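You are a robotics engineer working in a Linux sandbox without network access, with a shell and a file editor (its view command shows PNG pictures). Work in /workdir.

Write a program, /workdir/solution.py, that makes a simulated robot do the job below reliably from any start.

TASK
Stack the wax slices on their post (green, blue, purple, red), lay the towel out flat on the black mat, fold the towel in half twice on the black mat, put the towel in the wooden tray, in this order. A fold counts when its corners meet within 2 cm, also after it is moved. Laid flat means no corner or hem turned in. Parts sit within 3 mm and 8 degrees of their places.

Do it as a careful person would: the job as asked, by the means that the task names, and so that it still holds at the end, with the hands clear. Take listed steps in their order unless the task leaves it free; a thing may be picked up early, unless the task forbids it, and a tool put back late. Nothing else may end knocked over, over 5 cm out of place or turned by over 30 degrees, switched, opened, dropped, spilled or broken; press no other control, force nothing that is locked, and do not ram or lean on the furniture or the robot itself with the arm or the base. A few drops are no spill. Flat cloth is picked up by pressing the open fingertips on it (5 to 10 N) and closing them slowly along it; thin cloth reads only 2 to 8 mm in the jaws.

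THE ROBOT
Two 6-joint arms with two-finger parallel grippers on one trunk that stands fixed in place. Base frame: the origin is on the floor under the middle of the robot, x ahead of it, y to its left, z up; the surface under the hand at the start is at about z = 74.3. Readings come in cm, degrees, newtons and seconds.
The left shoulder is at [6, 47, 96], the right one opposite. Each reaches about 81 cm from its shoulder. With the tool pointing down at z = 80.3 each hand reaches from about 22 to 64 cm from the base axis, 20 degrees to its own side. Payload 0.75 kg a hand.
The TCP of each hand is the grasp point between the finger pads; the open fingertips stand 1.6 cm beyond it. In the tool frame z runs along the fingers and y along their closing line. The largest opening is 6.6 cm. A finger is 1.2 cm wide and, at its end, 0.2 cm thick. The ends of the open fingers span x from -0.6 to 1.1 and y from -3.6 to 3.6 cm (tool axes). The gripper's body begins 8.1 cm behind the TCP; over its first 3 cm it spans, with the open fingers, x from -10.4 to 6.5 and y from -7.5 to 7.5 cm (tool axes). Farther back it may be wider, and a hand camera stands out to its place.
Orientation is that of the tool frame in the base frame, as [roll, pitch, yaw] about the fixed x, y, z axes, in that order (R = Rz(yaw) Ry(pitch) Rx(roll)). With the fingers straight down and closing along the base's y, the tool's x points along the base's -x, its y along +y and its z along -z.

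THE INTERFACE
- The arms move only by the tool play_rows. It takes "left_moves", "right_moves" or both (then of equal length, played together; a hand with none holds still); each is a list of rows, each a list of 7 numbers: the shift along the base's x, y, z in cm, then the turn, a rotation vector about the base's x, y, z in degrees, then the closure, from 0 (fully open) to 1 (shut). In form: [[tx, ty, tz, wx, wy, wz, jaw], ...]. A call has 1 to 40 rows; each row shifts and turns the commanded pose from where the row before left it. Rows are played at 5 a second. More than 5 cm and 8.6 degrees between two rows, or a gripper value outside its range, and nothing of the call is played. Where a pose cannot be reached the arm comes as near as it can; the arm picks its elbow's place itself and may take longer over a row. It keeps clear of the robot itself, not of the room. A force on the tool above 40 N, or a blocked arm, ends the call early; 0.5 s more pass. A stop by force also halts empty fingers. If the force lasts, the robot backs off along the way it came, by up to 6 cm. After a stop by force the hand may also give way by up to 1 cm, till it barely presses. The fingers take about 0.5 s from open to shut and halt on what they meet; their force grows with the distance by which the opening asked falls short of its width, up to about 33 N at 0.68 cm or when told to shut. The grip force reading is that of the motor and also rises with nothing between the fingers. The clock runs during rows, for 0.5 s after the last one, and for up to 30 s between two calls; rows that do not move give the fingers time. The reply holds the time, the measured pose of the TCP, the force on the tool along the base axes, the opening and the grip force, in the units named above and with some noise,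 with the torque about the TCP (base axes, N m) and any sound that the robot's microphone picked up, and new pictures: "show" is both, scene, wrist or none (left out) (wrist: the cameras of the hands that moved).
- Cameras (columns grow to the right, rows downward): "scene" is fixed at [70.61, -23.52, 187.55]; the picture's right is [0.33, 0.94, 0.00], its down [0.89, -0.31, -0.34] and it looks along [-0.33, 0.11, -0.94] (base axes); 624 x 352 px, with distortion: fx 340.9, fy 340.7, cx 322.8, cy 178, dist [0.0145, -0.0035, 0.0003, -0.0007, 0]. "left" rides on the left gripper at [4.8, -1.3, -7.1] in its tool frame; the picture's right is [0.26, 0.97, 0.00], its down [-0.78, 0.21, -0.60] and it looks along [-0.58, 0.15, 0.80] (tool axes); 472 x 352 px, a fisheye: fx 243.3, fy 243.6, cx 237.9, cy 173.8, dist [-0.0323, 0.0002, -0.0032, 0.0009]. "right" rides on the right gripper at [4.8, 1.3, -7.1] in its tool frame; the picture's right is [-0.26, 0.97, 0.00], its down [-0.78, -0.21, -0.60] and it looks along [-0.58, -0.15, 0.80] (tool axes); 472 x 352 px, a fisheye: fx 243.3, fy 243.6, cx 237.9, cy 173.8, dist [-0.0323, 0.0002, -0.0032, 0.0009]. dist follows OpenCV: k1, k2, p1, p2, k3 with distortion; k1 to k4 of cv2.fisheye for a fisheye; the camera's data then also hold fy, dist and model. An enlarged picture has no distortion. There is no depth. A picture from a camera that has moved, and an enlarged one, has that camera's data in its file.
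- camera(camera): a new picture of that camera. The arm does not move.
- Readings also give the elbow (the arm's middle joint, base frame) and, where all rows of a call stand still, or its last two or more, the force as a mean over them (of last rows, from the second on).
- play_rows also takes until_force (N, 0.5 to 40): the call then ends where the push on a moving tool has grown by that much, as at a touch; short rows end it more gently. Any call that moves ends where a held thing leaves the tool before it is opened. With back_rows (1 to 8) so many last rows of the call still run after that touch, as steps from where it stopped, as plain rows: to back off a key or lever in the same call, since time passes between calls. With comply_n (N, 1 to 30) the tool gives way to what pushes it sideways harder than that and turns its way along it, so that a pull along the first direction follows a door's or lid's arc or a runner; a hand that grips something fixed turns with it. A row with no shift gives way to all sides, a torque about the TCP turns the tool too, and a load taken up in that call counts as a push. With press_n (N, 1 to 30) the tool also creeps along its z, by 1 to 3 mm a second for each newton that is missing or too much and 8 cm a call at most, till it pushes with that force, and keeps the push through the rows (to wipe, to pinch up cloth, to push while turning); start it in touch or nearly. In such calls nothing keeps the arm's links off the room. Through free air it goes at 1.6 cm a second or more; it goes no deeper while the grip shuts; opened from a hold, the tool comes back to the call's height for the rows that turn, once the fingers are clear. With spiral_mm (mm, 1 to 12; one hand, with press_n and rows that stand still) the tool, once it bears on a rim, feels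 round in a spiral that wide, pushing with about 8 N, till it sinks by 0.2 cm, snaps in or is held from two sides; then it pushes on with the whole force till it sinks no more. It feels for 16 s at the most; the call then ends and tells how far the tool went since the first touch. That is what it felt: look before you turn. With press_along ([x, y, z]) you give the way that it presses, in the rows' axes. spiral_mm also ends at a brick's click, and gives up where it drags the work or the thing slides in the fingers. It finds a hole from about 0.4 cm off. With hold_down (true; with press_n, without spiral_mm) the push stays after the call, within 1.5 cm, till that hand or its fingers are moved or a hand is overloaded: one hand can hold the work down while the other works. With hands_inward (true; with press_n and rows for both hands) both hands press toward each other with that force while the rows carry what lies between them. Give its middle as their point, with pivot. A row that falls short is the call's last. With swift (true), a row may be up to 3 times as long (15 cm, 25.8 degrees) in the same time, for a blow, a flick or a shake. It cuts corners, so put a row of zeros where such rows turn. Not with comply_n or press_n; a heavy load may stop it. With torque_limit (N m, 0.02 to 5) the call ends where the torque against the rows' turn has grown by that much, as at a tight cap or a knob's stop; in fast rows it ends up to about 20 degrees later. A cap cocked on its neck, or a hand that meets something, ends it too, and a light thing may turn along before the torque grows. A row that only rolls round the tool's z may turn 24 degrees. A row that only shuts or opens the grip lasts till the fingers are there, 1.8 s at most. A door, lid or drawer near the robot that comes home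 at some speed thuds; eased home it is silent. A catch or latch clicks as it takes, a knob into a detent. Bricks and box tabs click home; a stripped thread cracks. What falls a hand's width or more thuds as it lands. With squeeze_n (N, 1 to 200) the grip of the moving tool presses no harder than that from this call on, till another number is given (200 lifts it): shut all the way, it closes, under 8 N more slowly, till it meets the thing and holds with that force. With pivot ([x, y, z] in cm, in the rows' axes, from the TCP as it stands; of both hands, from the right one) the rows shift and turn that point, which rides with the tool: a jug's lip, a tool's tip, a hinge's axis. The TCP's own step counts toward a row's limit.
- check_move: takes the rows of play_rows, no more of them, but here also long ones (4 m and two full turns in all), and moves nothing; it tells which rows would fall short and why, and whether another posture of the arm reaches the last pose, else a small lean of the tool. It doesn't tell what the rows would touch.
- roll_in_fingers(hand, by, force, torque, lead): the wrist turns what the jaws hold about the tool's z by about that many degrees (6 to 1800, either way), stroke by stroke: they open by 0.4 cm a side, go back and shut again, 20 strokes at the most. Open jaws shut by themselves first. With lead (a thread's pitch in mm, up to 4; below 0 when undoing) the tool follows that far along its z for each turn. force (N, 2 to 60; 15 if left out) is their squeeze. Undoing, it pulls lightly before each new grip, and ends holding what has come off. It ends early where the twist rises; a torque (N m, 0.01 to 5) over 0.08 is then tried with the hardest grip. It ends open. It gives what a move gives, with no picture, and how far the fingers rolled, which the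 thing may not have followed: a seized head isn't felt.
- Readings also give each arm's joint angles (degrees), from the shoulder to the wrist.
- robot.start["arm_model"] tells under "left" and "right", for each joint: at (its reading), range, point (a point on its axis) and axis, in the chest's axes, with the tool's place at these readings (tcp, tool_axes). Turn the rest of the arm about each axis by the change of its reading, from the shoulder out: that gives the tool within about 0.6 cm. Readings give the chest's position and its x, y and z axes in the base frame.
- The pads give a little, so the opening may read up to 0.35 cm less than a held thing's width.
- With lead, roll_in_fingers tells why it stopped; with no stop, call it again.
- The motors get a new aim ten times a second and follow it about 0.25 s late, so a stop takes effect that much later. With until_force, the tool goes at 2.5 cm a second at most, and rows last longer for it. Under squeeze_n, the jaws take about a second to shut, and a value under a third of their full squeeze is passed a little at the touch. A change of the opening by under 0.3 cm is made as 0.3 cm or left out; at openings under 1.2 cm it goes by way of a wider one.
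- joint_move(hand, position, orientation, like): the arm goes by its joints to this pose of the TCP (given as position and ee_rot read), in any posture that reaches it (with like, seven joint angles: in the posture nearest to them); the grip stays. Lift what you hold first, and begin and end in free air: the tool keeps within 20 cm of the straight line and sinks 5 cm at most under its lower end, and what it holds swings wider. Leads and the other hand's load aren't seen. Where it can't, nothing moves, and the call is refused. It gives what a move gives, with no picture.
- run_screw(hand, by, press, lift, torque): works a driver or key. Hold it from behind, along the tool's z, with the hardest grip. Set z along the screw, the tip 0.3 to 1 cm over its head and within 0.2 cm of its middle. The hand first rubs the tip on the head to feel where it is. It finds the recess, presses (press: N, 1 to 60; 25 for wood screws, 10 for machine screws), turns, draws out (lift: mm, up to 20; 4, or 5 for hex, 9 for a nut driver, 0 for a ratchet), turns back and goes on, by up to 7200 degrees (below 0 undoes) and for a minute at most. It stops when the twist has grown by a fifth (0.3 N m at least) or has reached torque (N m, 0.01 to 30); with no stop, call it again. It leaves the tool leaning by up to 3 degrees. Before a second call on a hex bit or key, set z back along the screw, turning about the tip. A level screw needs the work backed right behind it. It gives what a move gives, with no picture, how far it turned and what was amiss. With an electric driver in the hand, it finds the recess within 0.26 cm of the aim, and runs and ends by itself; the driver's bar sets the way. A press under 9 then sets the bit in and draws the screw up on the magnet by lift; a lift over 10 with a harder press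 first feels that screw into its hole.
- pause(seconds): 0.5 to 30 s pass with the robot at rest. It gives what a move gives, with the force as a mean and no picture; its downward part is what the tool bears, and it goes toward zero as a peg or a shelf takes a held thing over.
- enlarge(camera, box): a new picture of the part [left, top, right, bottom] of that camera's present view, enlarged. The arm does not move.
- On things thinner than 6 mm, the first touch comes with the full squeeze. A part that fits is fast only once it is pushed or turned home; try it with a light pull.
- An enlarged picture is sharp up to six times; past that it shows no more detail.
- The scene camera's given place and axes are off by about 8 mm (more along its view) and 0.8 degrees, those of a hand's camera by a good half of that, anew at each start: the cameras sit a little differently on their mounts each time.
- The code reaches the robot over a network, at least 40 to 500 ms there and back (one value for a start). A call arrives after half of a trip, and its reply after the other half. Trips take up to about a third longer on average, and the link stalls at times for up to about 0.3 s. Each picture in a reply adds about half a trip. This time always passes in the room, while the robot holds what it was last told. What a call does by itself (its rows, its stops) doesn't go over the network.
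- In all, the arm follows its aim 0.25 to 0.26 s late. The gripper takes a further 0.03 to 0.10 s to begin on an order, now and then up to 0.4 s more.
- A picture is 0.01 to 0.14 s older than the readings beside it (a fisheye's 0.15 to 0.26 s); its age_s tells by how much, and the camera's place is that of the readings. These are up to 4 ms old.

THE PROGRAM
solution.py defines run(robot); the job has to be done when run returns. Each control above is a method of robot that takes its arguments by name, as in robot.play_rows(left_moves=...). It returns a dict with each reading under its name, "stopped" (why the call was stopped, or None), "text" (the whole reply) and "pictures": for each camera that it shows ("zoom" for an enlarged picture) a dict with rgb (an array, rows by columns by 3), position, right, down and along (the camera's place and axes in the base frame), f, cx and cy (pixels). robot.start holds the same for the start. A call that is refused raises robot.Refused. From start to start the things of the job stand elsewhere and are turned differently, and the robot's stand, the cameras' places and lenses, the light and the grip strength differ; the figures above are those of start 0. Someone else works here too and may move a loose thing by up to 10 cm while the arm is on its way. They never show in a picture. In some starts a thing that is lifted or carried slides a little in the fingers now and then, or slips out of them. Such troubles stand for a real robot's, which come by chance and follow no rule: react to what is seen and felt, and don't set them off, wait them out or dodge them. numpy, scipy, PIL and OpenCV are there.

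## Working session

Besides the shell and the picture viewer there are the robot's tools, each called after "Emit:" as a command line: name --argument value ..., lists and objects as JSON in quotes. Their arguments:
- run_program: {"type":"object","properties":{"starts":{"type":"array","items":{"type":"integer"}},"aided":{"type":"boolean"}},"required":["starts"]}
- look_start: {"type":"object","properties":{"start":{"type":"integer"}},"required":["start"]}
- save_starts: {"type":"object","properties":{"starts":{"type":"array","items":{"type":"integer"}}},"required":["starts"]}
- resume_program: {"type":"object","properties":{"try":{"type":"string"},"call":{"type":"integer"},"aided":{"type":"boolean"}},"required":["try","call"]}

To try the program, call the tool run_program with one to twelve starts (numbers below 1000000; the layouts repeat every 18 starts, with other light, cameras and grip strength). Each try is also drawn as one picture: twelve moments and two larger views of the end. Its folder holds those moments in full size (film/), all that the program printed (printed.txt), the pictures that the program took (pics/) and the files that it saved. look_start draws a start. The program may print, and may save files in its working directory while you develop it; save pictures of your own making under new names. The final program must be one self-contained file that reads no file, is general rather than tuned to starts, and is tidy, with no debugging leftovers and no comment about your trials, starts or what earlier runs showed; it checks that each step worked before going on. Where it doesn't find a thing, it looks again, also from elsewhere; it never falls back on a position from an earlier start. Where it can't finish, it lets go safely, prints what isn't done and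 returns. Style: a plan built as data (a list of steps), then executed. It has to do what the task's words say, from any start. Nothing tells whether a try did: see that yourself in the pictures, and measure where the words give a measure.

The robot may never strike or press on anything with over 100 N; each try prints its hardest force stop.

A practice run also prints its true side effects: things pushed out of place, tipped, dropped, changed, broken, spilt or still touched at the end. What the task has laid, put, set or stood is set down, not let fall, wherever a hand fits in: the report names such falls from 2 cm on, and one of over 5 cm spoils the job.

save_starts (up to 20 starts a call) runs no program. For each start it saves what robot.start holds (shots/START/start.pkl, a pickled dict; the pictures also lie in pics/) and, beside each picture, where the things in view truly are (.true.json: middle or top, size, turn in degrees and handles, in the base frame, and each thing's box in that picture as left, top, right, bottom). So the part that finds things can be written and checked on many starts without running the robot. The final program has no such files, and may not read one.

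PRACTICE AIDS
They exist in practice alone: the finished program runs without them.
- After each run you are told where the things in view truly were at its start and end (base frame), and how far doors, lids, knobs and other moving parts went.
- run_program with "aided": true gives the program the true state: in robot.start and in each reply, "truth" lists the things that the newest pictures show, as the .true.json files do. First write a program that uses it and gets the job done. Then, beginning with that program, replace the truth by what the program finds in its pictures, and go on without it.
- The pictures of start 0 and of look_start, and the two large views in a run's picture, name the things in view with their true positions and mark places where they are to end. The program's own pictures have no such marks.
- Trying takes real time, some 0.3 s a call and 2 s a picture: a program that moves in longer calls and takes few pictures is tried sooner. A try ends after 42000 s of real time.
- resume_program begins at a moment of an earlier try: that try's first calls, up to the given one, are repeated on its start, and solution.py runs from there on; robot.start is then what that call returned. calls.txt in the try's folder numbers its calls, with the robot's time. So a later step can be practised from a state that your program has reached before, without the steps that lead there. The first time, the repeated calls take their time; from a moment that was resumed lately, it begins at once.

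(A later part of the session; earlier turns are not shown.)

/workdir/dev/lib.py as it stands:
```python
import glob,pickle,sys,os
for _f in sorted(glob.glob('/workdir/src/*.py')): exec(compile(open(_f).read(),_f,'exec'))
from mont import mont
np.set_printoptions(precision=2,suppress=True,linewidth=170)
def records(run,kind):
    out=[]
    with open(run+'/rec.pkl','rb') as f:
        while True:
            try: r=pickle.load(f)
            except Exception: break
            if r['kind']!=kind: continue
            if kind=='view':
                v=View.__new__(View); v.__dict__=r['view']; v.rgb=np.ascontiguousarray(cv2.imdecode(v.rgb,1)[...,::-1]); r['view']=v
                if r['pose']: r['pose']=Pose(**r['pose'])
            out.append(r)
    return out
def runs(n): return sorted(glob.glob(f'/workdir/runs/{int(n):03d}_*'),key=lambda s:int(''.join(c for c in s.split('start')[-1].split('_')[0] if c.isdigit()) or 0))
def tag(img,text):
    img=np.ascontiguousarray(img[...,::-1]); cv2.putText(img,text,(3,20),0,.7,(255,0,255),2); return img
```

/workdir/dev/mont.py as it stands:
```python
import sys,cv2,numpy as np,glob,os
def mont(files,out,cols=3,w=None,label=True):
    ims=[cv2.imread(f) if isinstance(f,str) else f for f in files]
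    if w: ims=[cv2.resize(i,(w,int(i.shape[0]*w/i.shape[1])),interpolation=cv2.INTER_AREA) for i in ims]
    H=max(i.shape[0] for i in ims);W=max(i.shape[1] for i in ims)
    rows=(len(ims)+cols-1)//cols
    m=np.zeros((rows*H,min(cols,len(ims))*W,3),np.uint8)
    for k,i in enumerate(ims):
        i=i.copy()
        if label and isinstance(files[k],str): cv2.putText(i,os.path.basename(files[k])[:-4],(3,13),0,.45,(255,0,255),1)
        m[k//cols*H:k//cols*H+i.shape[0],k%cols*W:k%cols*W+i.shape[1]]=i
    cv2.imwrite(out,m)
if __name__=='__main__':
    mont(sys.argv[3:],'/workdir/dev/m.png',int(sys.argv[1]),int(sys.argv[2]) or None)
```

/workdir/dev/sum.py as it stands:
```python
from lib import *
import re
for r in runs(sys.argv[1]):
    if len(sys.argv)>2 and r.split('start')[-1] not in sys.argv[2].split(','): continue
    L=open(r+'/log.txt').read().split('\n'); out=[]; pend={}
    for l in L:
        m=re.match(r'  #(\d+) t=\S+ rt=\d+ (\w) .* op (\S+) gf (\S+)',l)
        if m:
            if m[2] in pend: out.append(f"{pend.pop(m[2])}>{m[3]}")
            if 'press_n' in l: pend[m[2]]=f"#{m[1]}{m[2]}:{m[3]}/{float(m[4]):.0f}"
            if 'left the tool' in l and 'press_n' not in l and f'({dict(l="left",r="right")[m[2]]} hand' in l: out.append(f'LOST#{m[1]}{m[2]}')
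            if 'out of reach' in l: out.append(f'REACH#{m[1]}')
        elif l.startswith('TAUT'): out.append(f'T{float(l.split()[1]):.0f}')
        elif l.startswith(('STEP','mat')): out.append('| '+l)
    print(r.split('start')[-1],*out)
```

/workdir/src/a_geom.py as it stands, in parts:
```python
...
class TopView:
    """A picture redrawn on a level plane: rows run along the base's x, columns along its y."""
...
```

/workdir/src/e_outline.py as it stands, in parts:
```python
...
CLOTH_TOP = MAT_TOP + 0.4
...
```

Emit:
run_program --starts '[0,1,2,3,4,6,7,8,9,11,13,16]' --aided true

```text
start 0: the program ran to its end; ended at 248 s after 122 calls; force stops 0; side effects: none; picture: runs/013_start0/film.png
truly, at the start (base frame, cm): stepped ring post middle [26.9, 22.3, 78.7], turned 158.0 degrees; wax ring slice middle [36.7, 22.1, 74.6], turned -35.0 degrees; wax ring slice middle [36.1, 31.9, 74.6], turned -65.0 degrees; wax ring slice middle [40.1, 39.3, 74.6], turned 171.0 degrees; wax ring slice middle [28.0, 38.2, 74.6], turned -97.0 degrees; towel middle [58.0, 34.2, 76.0], its own corners [[52.7, 45.3, 78.3], [48.8, 29.0, 79.6], [64.9, 23.2, 78.2], [69.0, 41.7, 74.7]], 38% lying open; black mat top [48.5, -5.0, 74.3], turned -90.0 degrees; wooden tray top [48.5, -46.0, 74.5], turned -98.0 degrees; washing tub middle [58.2, 34.2, 76.5], turned -101.0 degrees
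truly, at the end (base frame, cm): stepped ring post middle [26.9, 22.3, 78.7], turned 158.0 degrees; wax ring slice middle [36.7, 22.1, 74.6], turned -35.0 degrees; wax ring slice middle [36.1, 31.9, 74.6], turned -65.0 degrees; wax ring slice middle [40.1, 39.3, 74.6], turned 171.0 degrees; wax ring slice middle [28.0, 38.2, 74.6], turned -97.0 degrees; towel middle [45.8, -47.2, 75.9], its own corners [[39.4, -36.9, 75.1], [41.3, -37.5, 75.4], [40.5, -38.5, 76.0], [39.4, -39.5, 76.1]], 26% lying open; black mat top [48.5, -5.0, 74.3], turned -90.0 degrees; wooden tray top [48.5, -46.1, 74.5], turned -98.0 degrees; wooden tray middle [48.5, -46.1, 75.2], turned -98.0 degrees; red tape gun middle [44.9, 78.5, 76.9], turned 10.0 degrees

start 1: the program ran to its end; ended at 230 s after 123 calls; force stops 0; side effects: none; picture: runs/013_start1/film.png
truly, at the start (base frame, cm): stepped ring post middle [40.6, 28.2, 78.7], turned 93.0 degrees; wax ring slice middle [38.7, 52.4, 74.6], turned 159.0 degrees; wax ring slice middle [34.0, 38.8, 74.6], turned -140.0 degrees; wax ring slice middle [35.9, 46.5, 74.6], turned 55.0 degrees; wax ring slice middle [42.6, 42.0, 74.6], turned 164.0 degrees; towel middle [65.2, 38.6, 76.0], its own corners [[54.7, 45.0, 78.3], [60.4, 29.2, 79.6], [77.0, 33.1, 78.2], [70.4, 50.8, 74.7]], 38% lying open; black mat top [53.5, 0.0, 74.3], turned -90.0 degrees; wooden tray top [47.7, -40.9, 74.5], turned -100.0 degrees
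truly, at the end (base frame, cm): stepped ring post middle [40.6, 28.2, 78.7], turned 93.0 degrees; wax ring slice middle [38.7, 52.4, 74.6], turned 159.0 degrees; wax ring slice middle [34.0, 38.8, 74.6], turned -140.0 degrees; wax ring slice middle [35.9, 46.5, 74.6], turned 55.0 degrees; wax ring slice middle [42.6, 42.0, 74.6], turned 164.0 degrees; towel middle [44.9, -41.5, 75.9], its own corners [[38.6, -31.4, 74.8], [39.8, -32.2, 75.5], [39.2, -33.0, 76.0], [37.7, -34.5, 76.4]], 26% lying open; black mat top [53.5, 0.0, 74.3], turned -90.0 degrees; wooden tray top [47.7, -40.9, 74.5], turned -100.0 degrees; wooden tray middle [47.7, -40.9, 75.2], turned -100.0 degrees; red tape gun middle [49.9, 83.5, 76.9], turned 10.0 degrees

start 2: the program ran to its end; ended at 358 s after 172 calls; force stops 0; side effects: none; picture: runs/013_start2/film.png
truly, at the start (base frame, cm): stepped ring post middle [38.9, 26.3, 78.7], turned 0.0 degrees; wax ring slice middle [45.3, 42.4, 74.6], turned 171.0 degrees; wax ring slice middle [39.1, 48.8, 74.6], turned 129.0 degrees; wax ring slice middle [30.4, 25.7, 74.6], turned -126.0 degrees; wax ring slice middle [39.8, 34.8, 74.6], turned 164.0 degrees; towel middle [62.5, 30.8, 76.0], its own corners [[55.5, 40.9, 78.3], [54.2, 24.2, 79.6], [70.9, 20.9, 78.2], [72.3, 39.8, 74.7]], 38% lying open; black mat top [53.5, -5.0, 74.3], turned -90.0 degrees; wooden tray top [50.4, -45.8, 74.5], turned -95.0 degrees
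truly, at the end (base frame, cm): stepped ring post middle [38.9, 26.3, 78.7], turned 0.0 degrees; wax ring slice middle [45.3, 42.4, 74.6], turned 171.0 degrees; wax ring slice middle [39.1, 48.8, 74.6], turned 129.0 degrees; wax ring slice middle [30.4, 25.7, 74.6], turned -126.0 degrees; wax ring slice middle [39.8, 34.8, 74.6], turned 164.0 degrees; towel middle [48.1, -47.2, 75.8], its own corners [[40.6, -38.5, 74.8], [43.2, -38.0, 75.2], [41.9, -39.4, 76.0], [40.0, -39.7, 76.5]], 28% lying open; black mat top [53.5, -5.0, 74.3], turned -90.0 degrees; wooden tray top [50.4, -46.0, 74.5], turned -95.0 degrees; wooden tray middle [50.4, -46.0, 75.2], turned -95.0 degrees; red tape gun middle [49.9, 78.5, 76.9], turned 10.0 degrees

start 3: the program ran to its end; ended at 619 s after 280 calls; force stops 0; side effects: none; picture: runs/013_start3/film.png
truly, at the start (base frame, cm): stepped ring post middle [32.0, 20.3, 78.7], turned -123.0 degrees; wax ring slice middle [38.8, 35.0, 74.6], turned -143.0 degrees; wax ring slice middle [27.4, 40.8, 74.6], turned -116.0 degrees; wax ring slice middle [30.6, 34.8, 74.6], turned -62.0 degrees; wax ring slice middle [34.6, 29.0, 74.6], turned 113.0 degrees; towel middle [55.2, 28.1, 76.0], its own corners [[49.0, 38.8, 78.3], [46.4, 22.2, 79.6], [62.8, 17.6, 78.2], [65.6, 36.4, 74.7]], 38% lying open; black mat top [48.5, -10.0, 74.3], turned -90.0 degrees; wooden tray top [40.7, -48.4, 74.5], turned -76.0 degrees; washing tub middle [55.4, 28.1, 76.5], turned -97.0 degrees
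truly, at the end (base frame, cm): stepped ring post middle [32.0, 20.3, 78.7], turned -123.0 degrees; wax ring slice middle [38.8, 35.0, 74.6], turned -143.0 degrees; wax ring slice middle [27.4, 40.8, 74.6], turned -116.0 degrees; wax ring slice middle [30.6, 34.8, 74.6], turned -62.0 degrees; wax ring slice middle [34.6, 29.0, 74.6], turned 113.0 degrees; towel middle [42.7, -9.5, 75.1], its own corners [[30.3, -28.0, 74.6], [56.9, -25.2, 75.7], [57.3, 5.3, 75.5], [29.8, 7.8, 74.6]], 92% lying open; black mat top [48.5, -10.0, 74.3], turned -90.0 degrees; wooden tray top [58.0, -18.6, 74.8], turned 140.0 degrees; wooden tray middle [58.0, -18.6, 75.5], turned 140.0 degrees; washing tub middle [55.4, 29.3, 76.5], turned -96.0 degrees
the towel does not lie flat

start 4: the program ran to its end; ended at 240 s after 133 calls; force stops 0; side effects: none; picture: runs/013_start4/film.png
truly, at the start (base frame, cm): stepped ring post middle [40.0, 40.4, 78.7], turned -20.0 degrees; wax ring slice middle [43.8, 26.2, 74.6], turned 172.0 degrees; wax ring slice middle [38.8, 30.9, 74.6], turned 81.0 degrees; wax ring slice middle [45.0, 51.4, 74.6], turned 156.0 degrees; wax ring slice middle [36.3, 51.6, 74.6], turned -17.0 degrees; towel middle [61.9, 37.8, 76.0], its own corners [[57.5, 49.3, 78.3], [52.3, 33.4, 79.6], [67.8, 26.2, 78.2], [73.5, 44.3, 74.7]], 38% lying open; black mat top [53.5, 0.0, 74.3], turned -90.0 degrees; wooden tray top [46.9, -40.7, 74.5], turned -82.0 degrees; washing tub middle [62.1, 37.8, 76.5], turned -106.0 degrees
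truly, at the end (base frame, cm): stepped ring post middle [40.0, 40.4, 78.7], turned -20.0 degrees; wax ring slice middle [43.8, 26.2, 74.6], turned 172.0 degrees; wax ring slice middle [38.8, 30.9, 74.6], turned 81.0 degrees; wax ring slice middle [45.0, 51.4, 74.6], turned 156.0 degrees; wax ring slice middle [36.3, 51.6, 74.6], turned -17.0 degrees; towel middle [48.0, -41.9, 75.8], its own corners [[39.7, -33.5, 74.8], [40.4, -34.0, 75.4], [40.6, -35.0, 76.0], [39.4, -37.2, 76.2]], 27% lying open; black mat top [53.5, 0.0, 74.3], turned -90.0 degrees; wooden tray top [47.0, -41.0, 74.5], turned -82.0 degrees; wooden tray middle [47.0, -41.0, 75.2], turned -82.0 degrees; red tape gun middle [49.9, 83.5, 76.9], turned 10.0 degrees

start 6: the program ran to its end; ended at 232 s after 122 calls; force stops 0; side effects: none; picture: runs/013_start6/film.png
truly, at the start (base frame, cm): stepped ring post middle [34.8, 27.1, 78.7], turned -86.0 degrees; wax ring slice middle [38.7, 43.4, 74.6], turned 118.0 degrees; wax ring slice middle [30.4, 45.9, 74.6], turned -50.0 degrees; wax ring slice middle [38.3, 37.3, 74.6], turned 42.0 degrees; wax ring slice middle [26.5, 22.1, 74.6], turned 29.0 degrees; towel middle [54.8, 32.9, 76.0], its own corners [[47.0, 42.4, 78.3], [47.1, 25.6, 79.6], [64.0, 23.7, 78.2], [63.8, 42.7, 74.7]], 38% lying open; black mat top [48.5, -5.0, 74.3], turned -90.0 degrees; wooden tray top [46.3, -43.2, 74.5], turned -86.0 degrees; washing tub middle [55.0, 32.9, 76.5], turned -88.0 degrees
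truly, at the end (base frame, cm): stepped ring post middle [34.8, 27.1, 78.7], turned -86.0 degrees; wax ring slice middle [38.7, 43.4, 74.6], turned 118.0 degrees; wax ring slice middle [30.4, 45.9, 74.6], turned -50.0 degrees; wax ring slice middle [38.3, 37.3, 74.6], turned 42.0 degrees; wax ring slice middle [26.5, 22.1, 74.6], turned 29.0 degrees; towel middle [44.3, -44.2, 75.7], its own corners [[35.4, -35.8, 74.8], [39.0, -35.3, 75.4], [37.3, -37.4, 75.4], [36.3, -37.5, 76.0]], 28% lying open; black mat top [48.5, -5.0, 74.3], turned -90.0 degrees; wooden tray top [46.3, -43.3, 74.5], turned -86.0 degrees; wooden tray middle [46.3, -43.3, 75.2], turned -86.0 degrees; red tape gun middle [44.9, 78.5, 76.9], turned 10.0 degrees

start 7: the program ran to its end; ended at 585 s after 274 calls; force stops 0; side effects: tw towel is still touched; picture: runs/013_start7/film.png
truly, at the start (base frame, cm): stepped ring post middle [28.7, 19.0, 78.7], turned -78.0 degrees; wax ring slice middle [34.4, 41.5, 74.6], turned 149.0 degrees; wax ring slice middle [37.3, 30.6, 74.6], turned -170.0 degrees; wax ring slice middle [31.5, 33.7, 74.6], turned -9.0 degrees; wax ring slice middle [39.8, 22.0, 74.6], turned -68.0 degrees; towel middle [56.2, 27.8, 76.0], its own corners [[50.4, 38.6, 78.3], [47.3, 22.1, 79.6], [63.6, 17.0, 78.2], [66.9, 35.7, 74.7]], 38% lying open; black mat top [48.5, -10.0, 74.3], turned -90.0 degrees; wooden tray top [53.3, -49.6, 74.5], turned -71.0 degrees; washing tub middle [56.4, 27.8, 76.5], turned -99.0 degrees; red tape gun middle [44.9, 73.5, 76.9], turned 10.0 degrees
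truly, at the end (base frame, cm): stepped ring post middle [28.7, 19.0, 78.7], turned -78.0 degrees; wax ring slice middle [34.4, 41.5, 74.6], turned 149.0 degrees; wax ring slice middle [37.3, 30.6, 74.6], turned -170.0 degrees; wax ring slice middle [31.5, 33.7, 74.6], turned -9.0 degrees; wax ring slice middle [39.8, 22.0, 74.6], turned -68.0 degrees; towel middle [42.3, -10.9, 75.2], its own corners [[58.0, 6.0, 74.6], [32.4, 5.9, 77.3], [30.7, -27.0, 79.3], [55.6, -27.0, 75.7]], 94% lying open; black mat top [48.5, -10.0, 74.3], turned -90.0 degrees; wooden tray top [53.3, -49.6, 74.5], turned -71.0 degrees; wooden tray middle [53.3, -49.6, 75.2], turned -71.0 degrees; washing tub middle [56.5, 27.8, 76.5], turned -98.0 degrees
the towel does not lie flat

start 8: the program ran to its end; ended at 245 s after 144 calls; force stops 0; side effects: none; picture: runs/013_start8/film.png
truly, at the start (base frame, cm): stepped ring post middle [34.1, 28.8, 78.7], turned -85.0 degrees; wax ring slice middle [28.9, 42.5, 74.6], turned 179.0 degrees; wax ring slice middle [38.4, 51.4, 74.6], turned 84.0 degrees; wax ring slice middle [34.7, 40.7, 74.6], turned -142.0 degrees; wax ring slice middle [30.6, 50.2, 74.6], turned 107.0 degrees; towel middle [54.2, 36.4, 76.0], its own corners [[45.7, 45.3, 78.3], [47.1, 28.6, 79.6], [64.2, 28.0, 78.2], [62.4, 46.9, 74.7]], 38% lying open; black mat top [48.5, 0.0, 74.3], turned -90.0 degrees; wooden tray top [43.8, -38.3, 74.5], turned -90.0 degrees; washing tub middle [54.4, 36.4, 76.5], turned -83.0 degrees
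truly, at the end (base frame, cm): stepped ring post middle [34.1, 28.8, 78.7], turned -85.0 degrees; wax ring slice middle [28.9, 42.5, 74.6], turned 179.0 degrees; wax ring slice middle [38.4, 51.4, 74.6], turned 84.0 degrees; wax ring slice middle [34.7, 40.7, 74.6], turned -142.0 degrees; wax ring slice middle [30.6, 50.2, 74.6], turned 107.0 degrees; towel middle [42.4, -39.2, 75.8], its own corners [[35.3, -29.5, 74.9], [36.1, -30.4, 76.0], [37.2, -29.6, 75.9], [37.0, -32.2, 76.7]], 27% lying open; black mat top [48.5, 0.0, 74.3], turned -90.0 degrees; wooden tray top [43.8, -38.5, 74.5], turned -90.0 degrees; wooden tray middle [43.8, -38.5, 75.2], turned -90.0 degrees; red tape gun middle [44.9, 83.5, 76.9], turned 10.0 degrees; washing tub middle [54.4, 36.4, 76.5], turned -83.0 degrees

start 9: the program ran to its end; ended at 266 s after 144 calls; force stops 0; side effects: none; picture: runs/013_start9/film.png
truly, at the start (base frame, cm): stepped ring post middle [30.8, 18.9, 78.7], turned -132.0 degrees; wax ring slice middle [38.1, 30.1, 74.6], turned -156.0 degrees; wax ring slice middle [30.9, 28.8, 74.6], turned 58.0 degrees; wax ring slice middle [34.5, 39.4, 74.6], turned 14.0 degrees; wax ring slice middle [27.7, 34.8, 74.6], turned 117.0 degrees; towel middle [55.3, 30.0, 76.0], its own corners [[49.2, 40.7, 78.3], [46.4, 24.2, 79.6], [62.8, 19.4, 78.2], [65.8, 38.1, 74.7]], 38% lying open; black mat top [48.5, -10.0, 74.3], turned -90.0 degrees; wooden tray top [46.7, -50.5, 74.5], turned -104.0 degrees; washing tub middle [55.5, 30.0, 76.5], turned -98.0 degrees
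truly, at the end (base frame, cm): stepped ring post middle [30.8, 18.9, 78.7], turned -132.0 degrees; wax ring slice middle [38.1, 30.1, 74.6], turned -156.0 degrees; wax ring slice middle [30.9, 28.8, 74.6], turned 58.0 degrees; wax ring slice middle [34.5, 39.4, 74.6], turned 14.0 degrees; wax ring slice middle [27.7, 34.8, 74.6], turned 117.0 degrees; towel middle [43.5, -50.5, 75.7], its own corners [[38.7, -41.0, 74.8], [37.2, -40.3, 74.8], [35.8, -42.5, 76.9], [38.4, -43.5, 77.4]], 29% lying open; black mat top [48.5, -10.0, 74.3], turned -90.0 degrees; wooden tray top [46.7, -51.0, 74.5], turned -104.0 degrees; wooden tray middle [46.7, -51.0, 75.2], turned -104.0 degrees; red tape gun middle [44.9, 73.5, 76.9], turned 10.0 degrees
truly, parts that move: white carton right bottom flap turns from 90 (shut) to 0 (open) degrees: -0 at the start, -0 to -0 on the way, -0 at the end

start 11: the program ran to its end; ended at 304 s after 165 calls; force stops 2, the hardest at 45 N; side effects: none; picture: runs/013_start11/film.png
truly, at the start (base frame, cm): stepped ring post middle [45.0, 28.4, 78.7], turned -83.0 degrees; wax ring slice middle [49.3, 47.6, 74.6], turned 131.0 degrees; wax ring slice middle [41.1, 38.4, 74.6], turned 164.0 degrees; wax ring slice middle [38.9, 48.8, 74.6], turned 139.0 degrees; wax ring slice middle [46.8, 40.9, 74.6], turned -125.0 degrees; towel middle [67.8, 37.3, 76.0], its own corners [[59.1, 45.9, 78.3], [60.8, 29.3, 79.6], [77.9, 29.1, 78.2], [75.7, 47.9, 74.7]], 38% lying open; black mat top [58.5, 0.0, 74.3], turned -90.0 degrees; wooden tray top [56.5, -41.0, 74.5], turned -77.0 degrees
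truly, at the end (base frame, cm): stepped ring post middle [45.0, 28.4, 78.7], turned -83.0 degrees; wax ring slice middle [49.3, 47.6, 74.6], turned 131.0 degrees; wax ring slice middle [41.1, 38.4, 74.6], turned 164.0 degrees; wax ring slice middle [38.9, 48.8, 74.6], turned 139.0 degrees; wax ring slice middle [46.8, 40.9, 74.6], turned -125.0 degrees; towel middle [64.9, -27.7, 76.0], its own corners [[55.2, -28.2, 75.3], [54.0, -29.2, 74.8], [55.2, -30.2, 78.3], [54.9, -28.8, 76.7]], 27% lying open; black mat top [58.5, 0.0, 74.3], turned -90.0 degrees; wooden tray top [53.8, -42.4, 74.5], turned -74.0 degrees; wooden tray middle [53.8, -42.4, 75.2], turned -74.0 degrees; red tape gun middle [54.9, 83.5, 76.9], turned 10.0 degrees

start 13: the program ran to its end; ended at 356 s after 182 calls; force stops 0; side effects: none; picture: runs/013_start13/film.png
truly, at the start (base frame, cm): stepped ring post middle [32.4, 34.6, 78.7], turned -72.0 degrees; wax ring slice middle [27.8, 25.7, 74.6], turned 138.0 degrees; wax ring slice middle [40.7, 46.0, 74.6], turned 146.0 degrees; wax ring slice middle [41.9, 52.5, 74.6], turned -12.0 degrees; wax ring slice middle [26.1, 51.6, 74.6], turned -177.0 degrees; towel middle [60.7, 38.4, 76.0], its own corners [[57.9, 50.4, 78.3], [50.5, 35.3, 79.6], [64.9, 26.1, 78.2], [73.0, 43.2, 74.7]], 38% lying open; black mat top [48.5, 0.0, 74.3], turned -90.0 degrees; wooden tray top [42.2, -40.5, 74.5], turned -115.0 degrees; washing tub middle [60.8, 38.3, 76.5], turned -114.0 degrees
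truly, at the end (base frame, cm): stepped ring post middle [32.4, 34.6, 78.7], turned -72.0 degrees; wax ring slice middle [27.8, 25.7, 74.6], turned 138.0 degrees; wax ring slice middle [40.7, 46.0, 74.6], turned 146.0 degrees; wax ring slice middle [41.9, 52.5, 74.6], turned -12.0 degrees; wax ring slice middle [26.1, 51.6, 74.6], turned -177.0 degrees; towel middle [38.9, -40.0, 75.8], its own corners [[35.7, -28.2, 74.8], [36.8, -29.4, 75.4], [35.7, -30.3, 76.1], [34.2, -31.4, 77.1]], 27% lying open; black mat top [48.5, 0.0, 74.3], turned -90.0 degrees; wooden tray top [42.1, -40.6, 74.5], turned -115.0 degrees; wooden tray middle [42.1, -40.6, 75.2], turned -115.0 degrees; red tape gun middle [44.9, 83.5, 76.9], turned 10.0 degrees

start 16: the program ran to its end; ended at 632 s after 307 calls; force stops 0; side effects: none; picture: runs/013_start16/film.png
truly, at the start (base frame, cm): stepped ring post middle [35.2, 14.2, 78.7], turned -106.0 degrees; wax ring slice middle [30.7, 31.7, 74.6], turned 166.0 degrees; wax ring slice middle [37.5, 30.2, 74.6], turned -95.0 degrees; wax ring slice middle [36.8, 23.6, 74.6], turned 153.0 degrees; wax ring slice middle [29.4, 23.0, 74.6], turned -16.0 degrees; towel middle [62.5, 21.3, 76.0], its own corners [[54.7, 30.8, 78.3], [54.8, 14.1, 79.6], [71.7, 12.2, 78.2], [71.5, 31.1, 74.7]], 38% lying open; black mat top [48.5, -15.0, 74.3], turned -90.0 degrees; wooden tray top [41.0, -54.2, 74.5], turned -84.0 degrees; washing tub middle [62.7, 21.3, 76.5], turned -88.0 degrees
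truly, at the end (base frame, cm): stepped ring post middle [35.2, 14.2, 78.7], turned -106.0 degrees; wax ring slice middle [30.7, 31.7, 74.6], turned 166.0 degrees; wax ring slice middle [37.5, 30.2, 74.6], turned -95.0 degrees; wax ring slice middle [36.8, 23.6, 74.6], turned 153.0 degrees; wax ring slice middle [29.4, 23.0, 74.6], turned -16.0 degrees; towel middle [36.7, -13.7, 75.0], its own corners [[33.2, 4.9, 75.6], [29.9, 4.7, 74.6], [31.6, -30.8, 74.6], [30.8, -30.7, 75.6]], 55% lying open; black mat top [48.5, -15.0, 74.3], turned -90.0 degrees; wooden tray top [41.0, -54.2, 74.5], turned -84.0 degrees; wooden tray middle [41.0, -54.2, 75.2], turned -84.0 degrees; red tape gun middle [44.9, 68.5, 76.9], turned 10.0 degrees; white carton back bottom flap middle [34.9, 94.6, 75.1], turned to 0.0 degrees (shut 90.0, open 0.0)
truly, parts that move: white carton right bottom flap turns from 90 (shut) to 0 (open) degrees: -0 at the start, -0 to -0 on the way, -0 at the end; white carton back bottom flap turns from 90 (shut) to 0 (open) degrees: 0 at the start, 0 to 0 on the way, 0 at the end; white carton right wall turns from 90 (shut) to 0 (open) degrees: 2 at the start, 2 to 2 on the way, 2 at the end; white carton back wall turns from 90 (shut) to 0 (open) degrees: 178 at the start, 178 to 178 on the way, 178 at the end
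```

```bash
cd /workdir/dev; python3 sum.py 13 | sed 's#/[0-9]*>[0-9.]*##g'; grep -E "OFFSETS|DRAG" ../runs/013_*/log.txt | sed 's/.*start//; s/.log.txt:OFFSETS//; s/  */ /g' | sort -k2,2 -s
```

```text
0 | mat #27l:0.48 #36r:0.32 T40 #50l:0.35 #50r:0.8 T33 | STEP first_fold #64l:0.42 #64r:0.29 | STEP second_fold #84r:2.69 | STEP put_in_tray #107r:1.02
1 | mat #27l:0.75 #36r:0.42 REACH#38 REACH#38 T40 #51l:0.33 #51r:0.62 T33 | STEP first_fold #65l:0.29 #65r:0.33 | STEP second_fold #85r:0.66 | STEP put_in_tray #108r:0.86
2 | mat #27l:0.0 #37l:0.68 #46r:0.31 T21 #58l:0.29 T41 #72l:0.29 #72r:0.29 T34 #86l:0.29 #86r:0.34 T29 #100l:0.34 #100r:0.26 T33 | STEP first_fold #114l:0.29 #114r:0.34 | STEP second_fold #134r:0.62 | STEP put_in_tray #157r:0.88
3 | mat #27l:1.0 #36r:0.42 T17 #48l:0.38 LOST#51l T42 #60l:0.45 T40 LOST#64l #73l:0.0 #79l:0.4 T25 #91r:0.4 T42 #106r:2.02 #115l:0.28 T40 #129l:0.35 #129r:0.97 T42 REACH#141 REACH#141 REACH#142 REACH#142 REACH#143 REACH#143 REACH#144 REACH#144 REACH#145 REACH#145 REACH#146 REACH#146 #147l:0.72 #147r:0.3 REACH#149 REACH#149 T34 #162l:0.35 #162r:0.38 T29 #176l:0.35 #176r:0.38 T30 #190l:0.4 #190r:0.35 T29 #204l:0.42 #204r:0.35 T30 #218l:0.38 #218r:0.35 T29 #232l:0.4 #232r:0.3 T29 #246l:0.35 #246r:0.35 T29 #260l:0.4 #260r:0.33 T29 #274l:0.4 #274r:0.35 T29
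4 | mat #27l:0.5 LOST#28l #37l:0.4 #46r:0.37 T40 #60l:0.43 #60r:0.31 REACH#62 REACH#62 T36 | STEP first_fold #75l:0.4 #75r:0.28 | STEP second_fold #95r:0.43 | STEP put_in_tray #118r:0.87
6 | mat #27l:0.39 #36r:0.46 T42 #50l:0.34 #50r:0.85 T33 | STEP first_fold #64l:0.34 #64r:0.75 | STEP second_fold #84r:0.65 | STEP put_in_tray #107r:0.99
7 | mat #27l:1.05 #36r:0.54 T17 #48l:0.3 T40 #62l:0.35 #62r:0.43 REACH#64 REACH#64 T34 #77l:0.35 #77r:0.46 T29 #91l:0.32 #91r:0.35 T29 #105l:0.38 #105r:0.46 T29 #119l:0.24 #119r:0.3 T29 #133l:0.38 #133r:0.38 T29 #147l:0.32 #147r:0.49 T29 #161l:0.35 #161r:0.38 T29 #175l:0.35 #175r:0.38 T29 #189l:0.38 #189r:0.38 T29 #203l:0.35 #203r:0.38 T29 #217l:0.38 #217r:0.35 T30 #231l:0.32 #231r:0.38 T30 #245l:0.38 #245r:0.43 T29 #259l:0.24 #259r:0.3 T30 #273l:0.35 #273r:0.41
8 | mat #27l:0.0 #37l:0.43 #46r:0.23 T41 #60l:0.27 #60r:0.31 T34 | STEP first_fold #74l:0.47 #74r:0.27 | STEP second_fold #94r:0.59 #106r:0.62 | STEP put_in_tray #129r:0.94
9 | mat #27l:1.04 #36r:0.31 LOST#38r #46r:0.23 T17 #58l:0.26 T41 #72l:0.29 #72r:0.29 T32 | STEP first_fold #86l:0.31 #86r:0.26 | STEP second_fold #106r:0.47 | STEP put_in_tray #129r:0.83
11 | mat #27l:0.07 #37l:0.88 #52l:0.88 #60r:0.36 T17 #72l:0.6 T41 #86l:3.51 #86r:0.34 #92l:2.38 REACH#94 REACH#94 T35 | STEP first_fold #107l:0.41 #107r:0.38 | STEP second_fold #127r:0.71 | STEP put_in_tray #150r:0.9
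13 | mat #27l:0.4 LOST#28l #37l:0.0 LOST#38l #47l:0.8 #56r:0.4 T35 #70l:0.33 #70r:0.47 T25 #82l:0.3 T42 #96l:0.38 #96r:0.47 T38 #110l:0.3 #110r:0.4 T34 | STEP first_fold #124l:0.3 #124r:0.3 | STEP second_fold #144r:0.65 | STEP put_in_tray #167r:1.0
16 | mat #27l:0.7 #36r:0.49 T20 #48l:0.32 T23 #60r:0.39 T35 #74l:0.24 #74r:0.34 T30 #88l:0.26 #88r:0.27 T29 #102l:0.32 #102r:0.49 T31 #116l:0.39 #116r:0.44 T29 #130l:0.27 #130r:0.32 T30 #144l:0.37 #144r:0.42 T29 #158l:0.36 #158r:0.26 T29 #172l:0.26 #172r:0.24 T29 #186l:0.37 #186r:0.37 T30 #200l:0.32 #200r:0.44 T30 #214l:0.36 #214r:0.42 T30 #228l:0.31 #228r:0.26 T30 #242l:0.36 #242r:0.41 T32 | STEP first_fold #256l:0.27 #256r:0.31 | STEP second_fold #276r:0.77 #288r:0.87 #300r:0.73
8/log.txt:DRAG 10
13/log.txt:DRAG 11
1/log.txt:DRAG 13
4/log.txt:DRAG 15
11/log.txt:DRAG 18
9/log.txt:DRAG 2
0/log.txt:DRAG 4
6/log.txt:DRAG 5
2/log.txt:DRAG 7
0 first_fold B-A [ 1.2 -0.8 0.4] C-D [0.1 1.3 0.1] D-A [ 0.4 -36. 0.5] max 36.0
1 first_fold B-A [ 0.8 -0.3 0.7] C-D [0.1 1.3 0.6] D-A [ 2.2 -36. 0. ] max 36.1
11 first_fold B-A [ 0.9 -1. 0.4] C-D [0.1 1.4 0.6] D-A [ -1.5 -35.9 -0.3] max 35.9
13 first_fold B-A [ 1. -0.7 0.6] C-D [0.1 0.7 0.6] D-A [ 1. -36.2 0. ] max 36.2
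16 first_fold B-A [3.4 0.9 0.7] C-D [0.4 1.8 1.3] D-A [ -0.1 -35.9 0. ] max 37.0
2 first_fold B-A [ 1.9 -0.2 0.8] C-D [0.6 1.9 0.8] D-A [ 1.4 -35.8 0. ] max 35.8
4 first_fold B-A [ 0. -0.8 0.6] C-D [0.2 0.9 0.1] D-A [ 2. -35.8 0.6] max 35.9
6 first_fold B-A [3. 0.1 0.7] C-D [0.5 1.9 0.8] D-A [ -0.2 -36. 0. ] max 36.2
8 first_fold B-A [ 0.8 -0.6 1.2] C-D [-1.4 0.5 0.3] D-A [ 2.1 -36.1 0.1] max 36.2
9 first_fold B-A [-1.3 0.4 0.1] C-D [-1.8 2. 1.5] D-A [ -0.6 -35.9 -0.4] max 36.3
0 put_in_tray B-A [ 1.9 -0.6 0.3] C-D [ 1.1 1. -0.1] D-A [ 0. -2.6 1. ] max 2.8
1 put_in_tray B-A [ 1.2 -0.8 0.7] C-D [ 1.5 1.5 -0.4] D-A [-0.9 -3.1 1.6] max 3.2
11 put_in_tray B-A [1.2 1. 0.5] C-D [-0.3 1.4 -1.6] D-A [ 1.2 -1. 3.5] max 2.0
13 put_in_tray B-A [ 1.1 -1.2 0.6] C-D [ 1.5 1.1 -1. ] D-A [-1.5 -3.2 2.3] max 3.5
2 put_in_tray B-A [2.6 0.5 0.4] C-D [ 1.9 0.3 -0.5] D-A [-0.6 -1.2 1.7] max 3.6
4 put_in_tray B-A [ 0.7 -0.5 0.6] C-D [ 1.2 2.2 -0.2] D-A [-0.3 -3.7 1.4] max 3.7
6 put_in_tray B-A [3.6 0.5 0.6] C-D [ 1. 0.1 -0.6] D-A [ 0.9 -1.7 1.2] max 3.6
8 put_in_tray B-A [ 0.8 -0.9 1.1] C-D [ 0.2 2.6 -0.8] D-A [ 1.7 -2.7 1.8] max 3.2
9 put_in_tray B-A [-1.5 0.7 0. ] C-D [-2.6 1. -0.5] D-A [-0.3 -2.5 2.6] max 3.4
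0 second_fold B-A [ 1.6 -0.5 0.2] C-D [ 0.4 1.1 -0.4] D-A [ 0.9 -1.9 1.2] max 2.1
1 second_fold B-A [ 1.2 -0.6 0.7] C-D [ 0.7 1.1 -0.6] D-A [ 0.2 -2.2 1.8] max 2.2
11 second_fold B-A [ 1.4 -0.6 0.4] C-D [ 0.7 1.1 -0.5] D-A [-0.2 -2.1 1.8] max 2.2
13 second_fold B-A [ 1.2 -1. 0.6] C-D [ 0.7 1.3 -1. ] D-A [ 0.3 -2.4 2.3] max 2.4
2 second_fold B-A [2. 0.1 0.6] C-D [ 0.1 0.2 -0.8] D-A [ 1.2 -1. 2.3] max 2.0
4 second_fold B-A [ 0.3 -0.8 0.6] C-D [ 0.6 1.5 -0.6] D-A [ 0.3 -2.4 1.8] max 2.4
6 second_fold B-A [3.4 0.4 0.5] C-D [ 0.5 -0.4 -0.7] D-A [ 1.1 -1.2 1.3] max 3.4
8 second_fold B-A [ 0.6 -1. 0.9] C-D [-0.8 1.6 -0.8] D-A [ 1.9 -2. 1.9] max 2.8
9 second_fold B-A [-1.2 0.7 0.1] C-D [-3.2 -0.7 -1.7] D-A [ 0.5 -1.2 2.7] max 3.3
```

View /workdir/runs/013_start3/film.png

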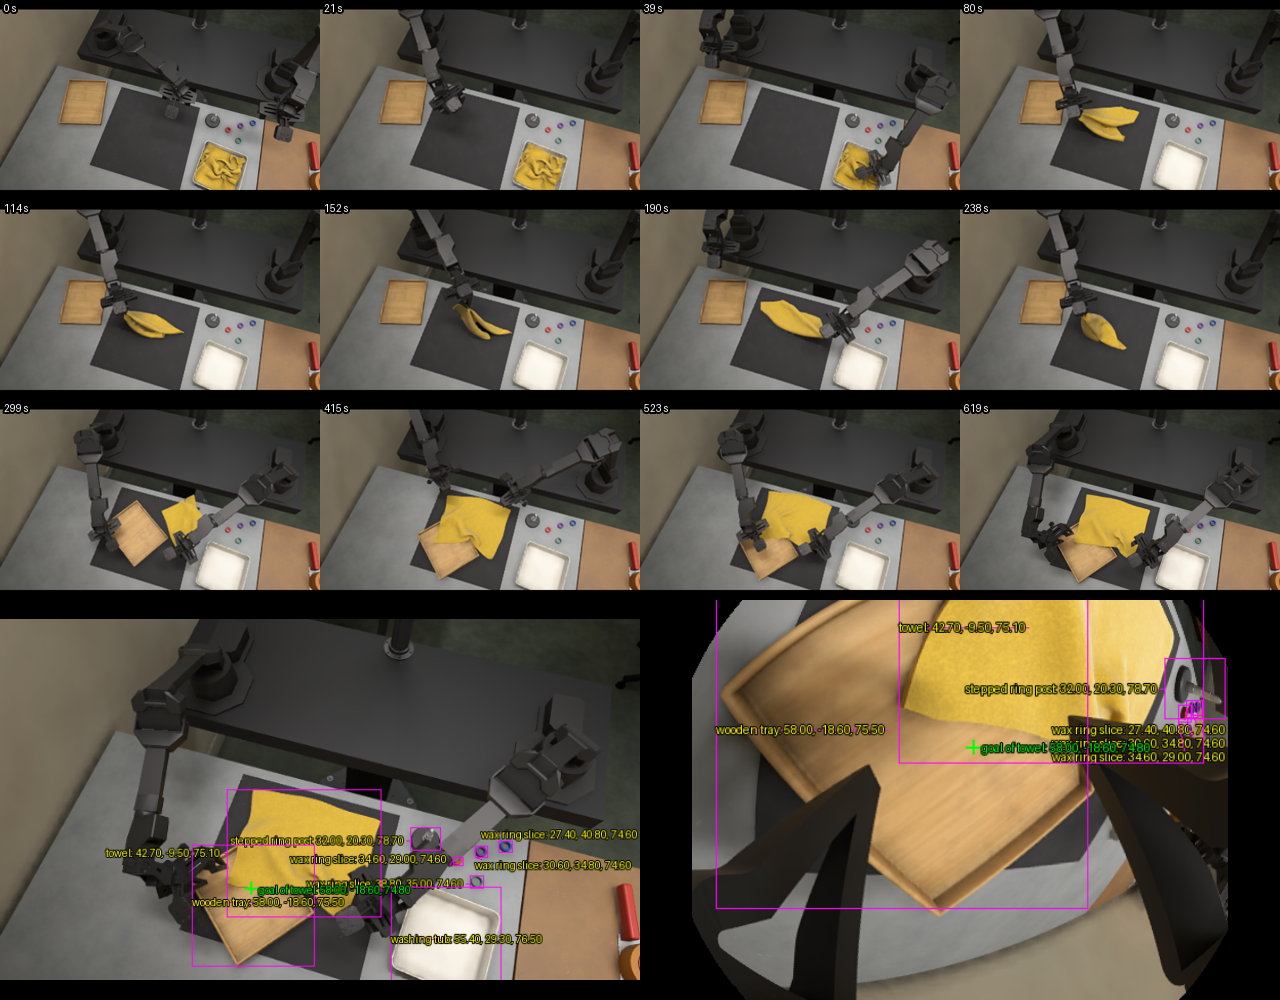

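```bash
cd /workdir/dev; grep -A12 "#123 " ../runs/013_start3/log.txt | cut -c1-170 | head -16; echo; grep -A22 "#99 " ../runs/013_start7/log.txt | cut -c1-170 | head -30; python3 - <<'E'
from lib import *
F=[]
for s,sl in ((3,slice(1,4)),(7,slice(2,6)),(16,slice(2,6)),(2,slice(3,4))):
    V=[v for v in records(f'/workdir/runs/013_start{s}','view') if v['by'][:2]==['look_at_mat','lay_flat']][sl]
    for v in V:
        m=np.array(v['truth']['black mat']['top']); t=TopView(v['view'],m-30,m+30,CLOTH_TOP,0.22)
        F.append(tag(t.rgb[::-1,::-1],f"{s}:{v['n']} {v['truth']['towel']['lies_open']}"))
mont(F,'/workdir/dev/m.png',6)
E
```

```text
  #123 view 29 scene [[57.8, 8.4, 75.9], [43.1, -13.9, 75.1], [46.3, -35.6, 74.3], [32.3, -13.5, 75.3]] 0.68 76.6
FLAT? [36.98 28.63] 40.19184112548828 627.749586320498 [(array([ 46.43, -35.5 ]), 0.71), (array([ 57.82, -29.59]), 0.0), (array([58.08,  8.07]), 0.0), (array([ 32.11, -13
  #124 t=276.8 rt=1746 l n=24 at [33.75 -9.17 82.2 ] f=-95 l=34 err [ 0.96  0.36  0.61 -1.29  0.67  0.79] F [ 0.9 -1.3  2.4] op 3.98 gf 0.0  
  #124 t=276.8 rt=1746 r n=24 at [ 47.09 -35.4   83.54] f=-197 l=6 err [ 0.6  -0.15  0.68  0.91  1.53 -1.15] F [-0.1  0.2  2.9] op 3.95 gf 0.0  
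  #125 view 30 left [[57.8, 8.4, 75.9], [43.1, -13.9, 75.1], [46.3, -35.6, 74.3], [32.3, -13.5, 75.3]] 0.68 76.6
CORRECT left [ 32.11 -13.4 ] [ 32.03 -14.18]
  #126 view 31 right [[57.8, 8.4, 75.9], [43.1, -13.9, 75.1], [46.3, -35.6, 74.3], [32.3, -13.5, 75.3]] 0.68 76.6
CORRECT right [ 46.43 -35.5 ] [ 45.95 -35.71]
  #127 t=278.6 rt=1752 l n=5 at [ 32.6  -14.26  75.9 ] f=-96 l=32 err [-0.28  0.32 -0.75  0.54  0.1  -0.04] F [-5.8 11.3  2.7] op 3.98 gf 0.2  
  #127 t=278.6 rt=1752 r n=5 at [ 46.33 -35.15  76.61] f=-196 l=5 err [ 0.13 -0.32 -0.04 -0.04  0.19 -0.37] F [1.2 0.1 2.6] op 3.95 gf 0.1  
  #128 t=279.7 rt=1757 l n=2 at [ 32.83 -14.76  75.04] f=-96 l=32 err [-0.06 -0.19  0.69 -0.06  0.31  0.03] F [-7.4 14.6  9. ] op 3.98 gf 0.1  
  #128 t=279.7 rt=1757 r n=2 at [ 46.27 -35.    74.85] f=-196 l=5 err [ 0.07 -0.17  0.51 -0.05 -0.46 -0.16] F [-3.6 -2.4 14.8] op 4.0 gf 0.7  
  #129 t=282.5 rt=1778 l n=11 at [ 34.62 -15.64  75.12] f=-95 l=37 err [-0.03 -0.88  0.94 -1.24  0.04  0.08] F [ 0.8  0.2 11.9] op 0.35 gf 6.1 {'press_n': 8, 'press_along

  #99 view 26 scene [[57.4, 5.6, 75.3], [31.1, 6.5, 74.6], [30.0, -29.1, 74.7], [57.4, -26.1, 75.6]] 0.93 76.3
FLAT? [35.71 29.92] 89.68895721435547 903.7222590022841 [(array([ 29.56, -28.84]), 0.65), (array([ 57.3 , -25.39]), 0.49), (array([57.12,  5.98]), 0.34), (array([30.77,  
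  #100 t=213.4 rt=1162 l n=26 at [31.24  7.14 83.11] f=-133 l=5 err [ 0.57  0.25  0.32 -0.53  0.93  0.94] F [ 0.  -0.8  3.2] op 4.0 gf 0.0  
  #100 t=213.4 rt=1162 r n=26 at [ 30.36 -28.41  83.77] f=-229 l=5 err [ 0.89  0.01  0.92  1.02  0.74 -1.03] F [0.3 0.4 2.6] op 4.0 gf 0.0  
  #101 view 27 left [[57.4, 5.6, 75.3], [31.1, 6.5, 74.6], [30.0, -29.1, 74.7], [57.4, -26.1, 75.6]] 0.93 76.3
CORRECT left [30.77  7.22] [30.64  6.82]
  #102 view 28 right [[57.4, 5.6, 75.3], [31.1, 6.5, 74.6], [30.0, -29.1, 74.7], [57.4, -26.1, 75.6]] 0.93 76.3
CORRECT right [ 29.56 -28.84] [ 29.85 -28.84]
  #103 t=214.9 rt=1166 l n=4 at [31.07  6.16 76.71] f=-135 l=5 err [ 0.01  0.19  0.06 -0.21 -0.29 -0.19] F [ 0.9 -1.6  2.8] op 4.0 gf 0.0  
  #103 t=214.9 rt=1166 r n=4 at [ 30.32 -28.15  76.57] f=-227 l=5 err [ 0.03 -0.17 -0.08  0.12  0.32  0.06] F [ 2.3 -0.1  2.4] op 4.0 gf 0.0  
  #104 t=215.9 rt=1171 l n=2 at [30.9   6.36 74.7 ] f=-134 l=4 err [-0.19  0.37  0.34  0.61  0.41 -0.14] F [-6.3 12.7 15. ] op 4.02 gf 1.2  
  #104 t=215.9 rt=1171 r n=2 at [ 30.35 -28.08  74.72] f=-228 l=5 err [ 0.08 -0.1   0.37 -0.19  0.18 -0.06] F [-3.8 -4.8 24.9] op 4.02 gf 0.3  
  #105 t=218.7 rt=1193 l n=11 at [32.08  5.08 74.8 ] f=-134 l=4 err [-0.32  0.33  0.61  0.9   0.44  0.18] F [-8.5 12.  13.9] op 0.38 gf 9.3 {'press_n': 8, 'press_along': 
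  #105 t=218.7 rt=1193 r n=11 at [ 31.31 -27.07  74.79] f=-227 l=5 err [-0.29 -0.31  0.61 -0.15  0.23  0.08] F [-6.  -6.8 14. ] op 0.46 gf 6.5 {'press_n': 8, 'press_along
  #106 t=219.9 rt=1203 l n=3 at [31.91  5.34 77.42] f=-134 l=3 err [-0.47  0.6  -1.28  1.77  1.04  0.25] F [ 1.2 -1.  -3.4] op 0.38 gf 8.8  
  #106 t=219.9 rt=1203 r n=3 at [ 30.9  -27.14  78.23] f=-227 l=4 err [-0.71 -0.39 -0.46 -0.7   1.36  0.08] F [-1.3 -0.3 -4.7] op 0.38 gf 4.3  
HOLD 0 left [ 1.68 -1.85] [ 1.44 -1.74] 0.38
HOLD 0 right [1.97 2.1 ] [1.46 1.77] 0.38
  #107 t=223.1 rt=1223 l n=13 at [ 31.83   3.43 109.52] f=-79 l=19 err [ 0.56 -1.3   0.15  1.49 -1.24  0.56] F [  5.5 -10.5   5.6] op 0.38 gf 9.2  
  #107 t=223.1 rt=1223 r n=13 at [ 31.86 -24.11 109.13] f=80 l=18 err [ 0.63  0.68 -0.13 -2.16 -0.   -0.37] F [ 0.5  1.3 -3.2] op 0.24 gf 33.0  
  #108 t=224.3 rt=1229 l n=14 at [ 31.9    4.25 109.67] f=-79 l=19 err [ 0.61 -7.14  0.24  1.87 -0.76  0.23] F [-5.7  9.1 -5.8] op 0.38 gf 9.3 {'until_force': 6} ["stoppe
  #108 t=224.3 rt=1229 r n=14 at [ 31.81 -24.78 109.65] f=80 l=18 err [ 0.67  6.95  0.44 -1.16 -1.13  0.02] F [-3.3 -2.3 -2.4] op 0.24 gf 32.6 {'until_force': 6} ["stoppe
TAUT 29.034406815787584
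```

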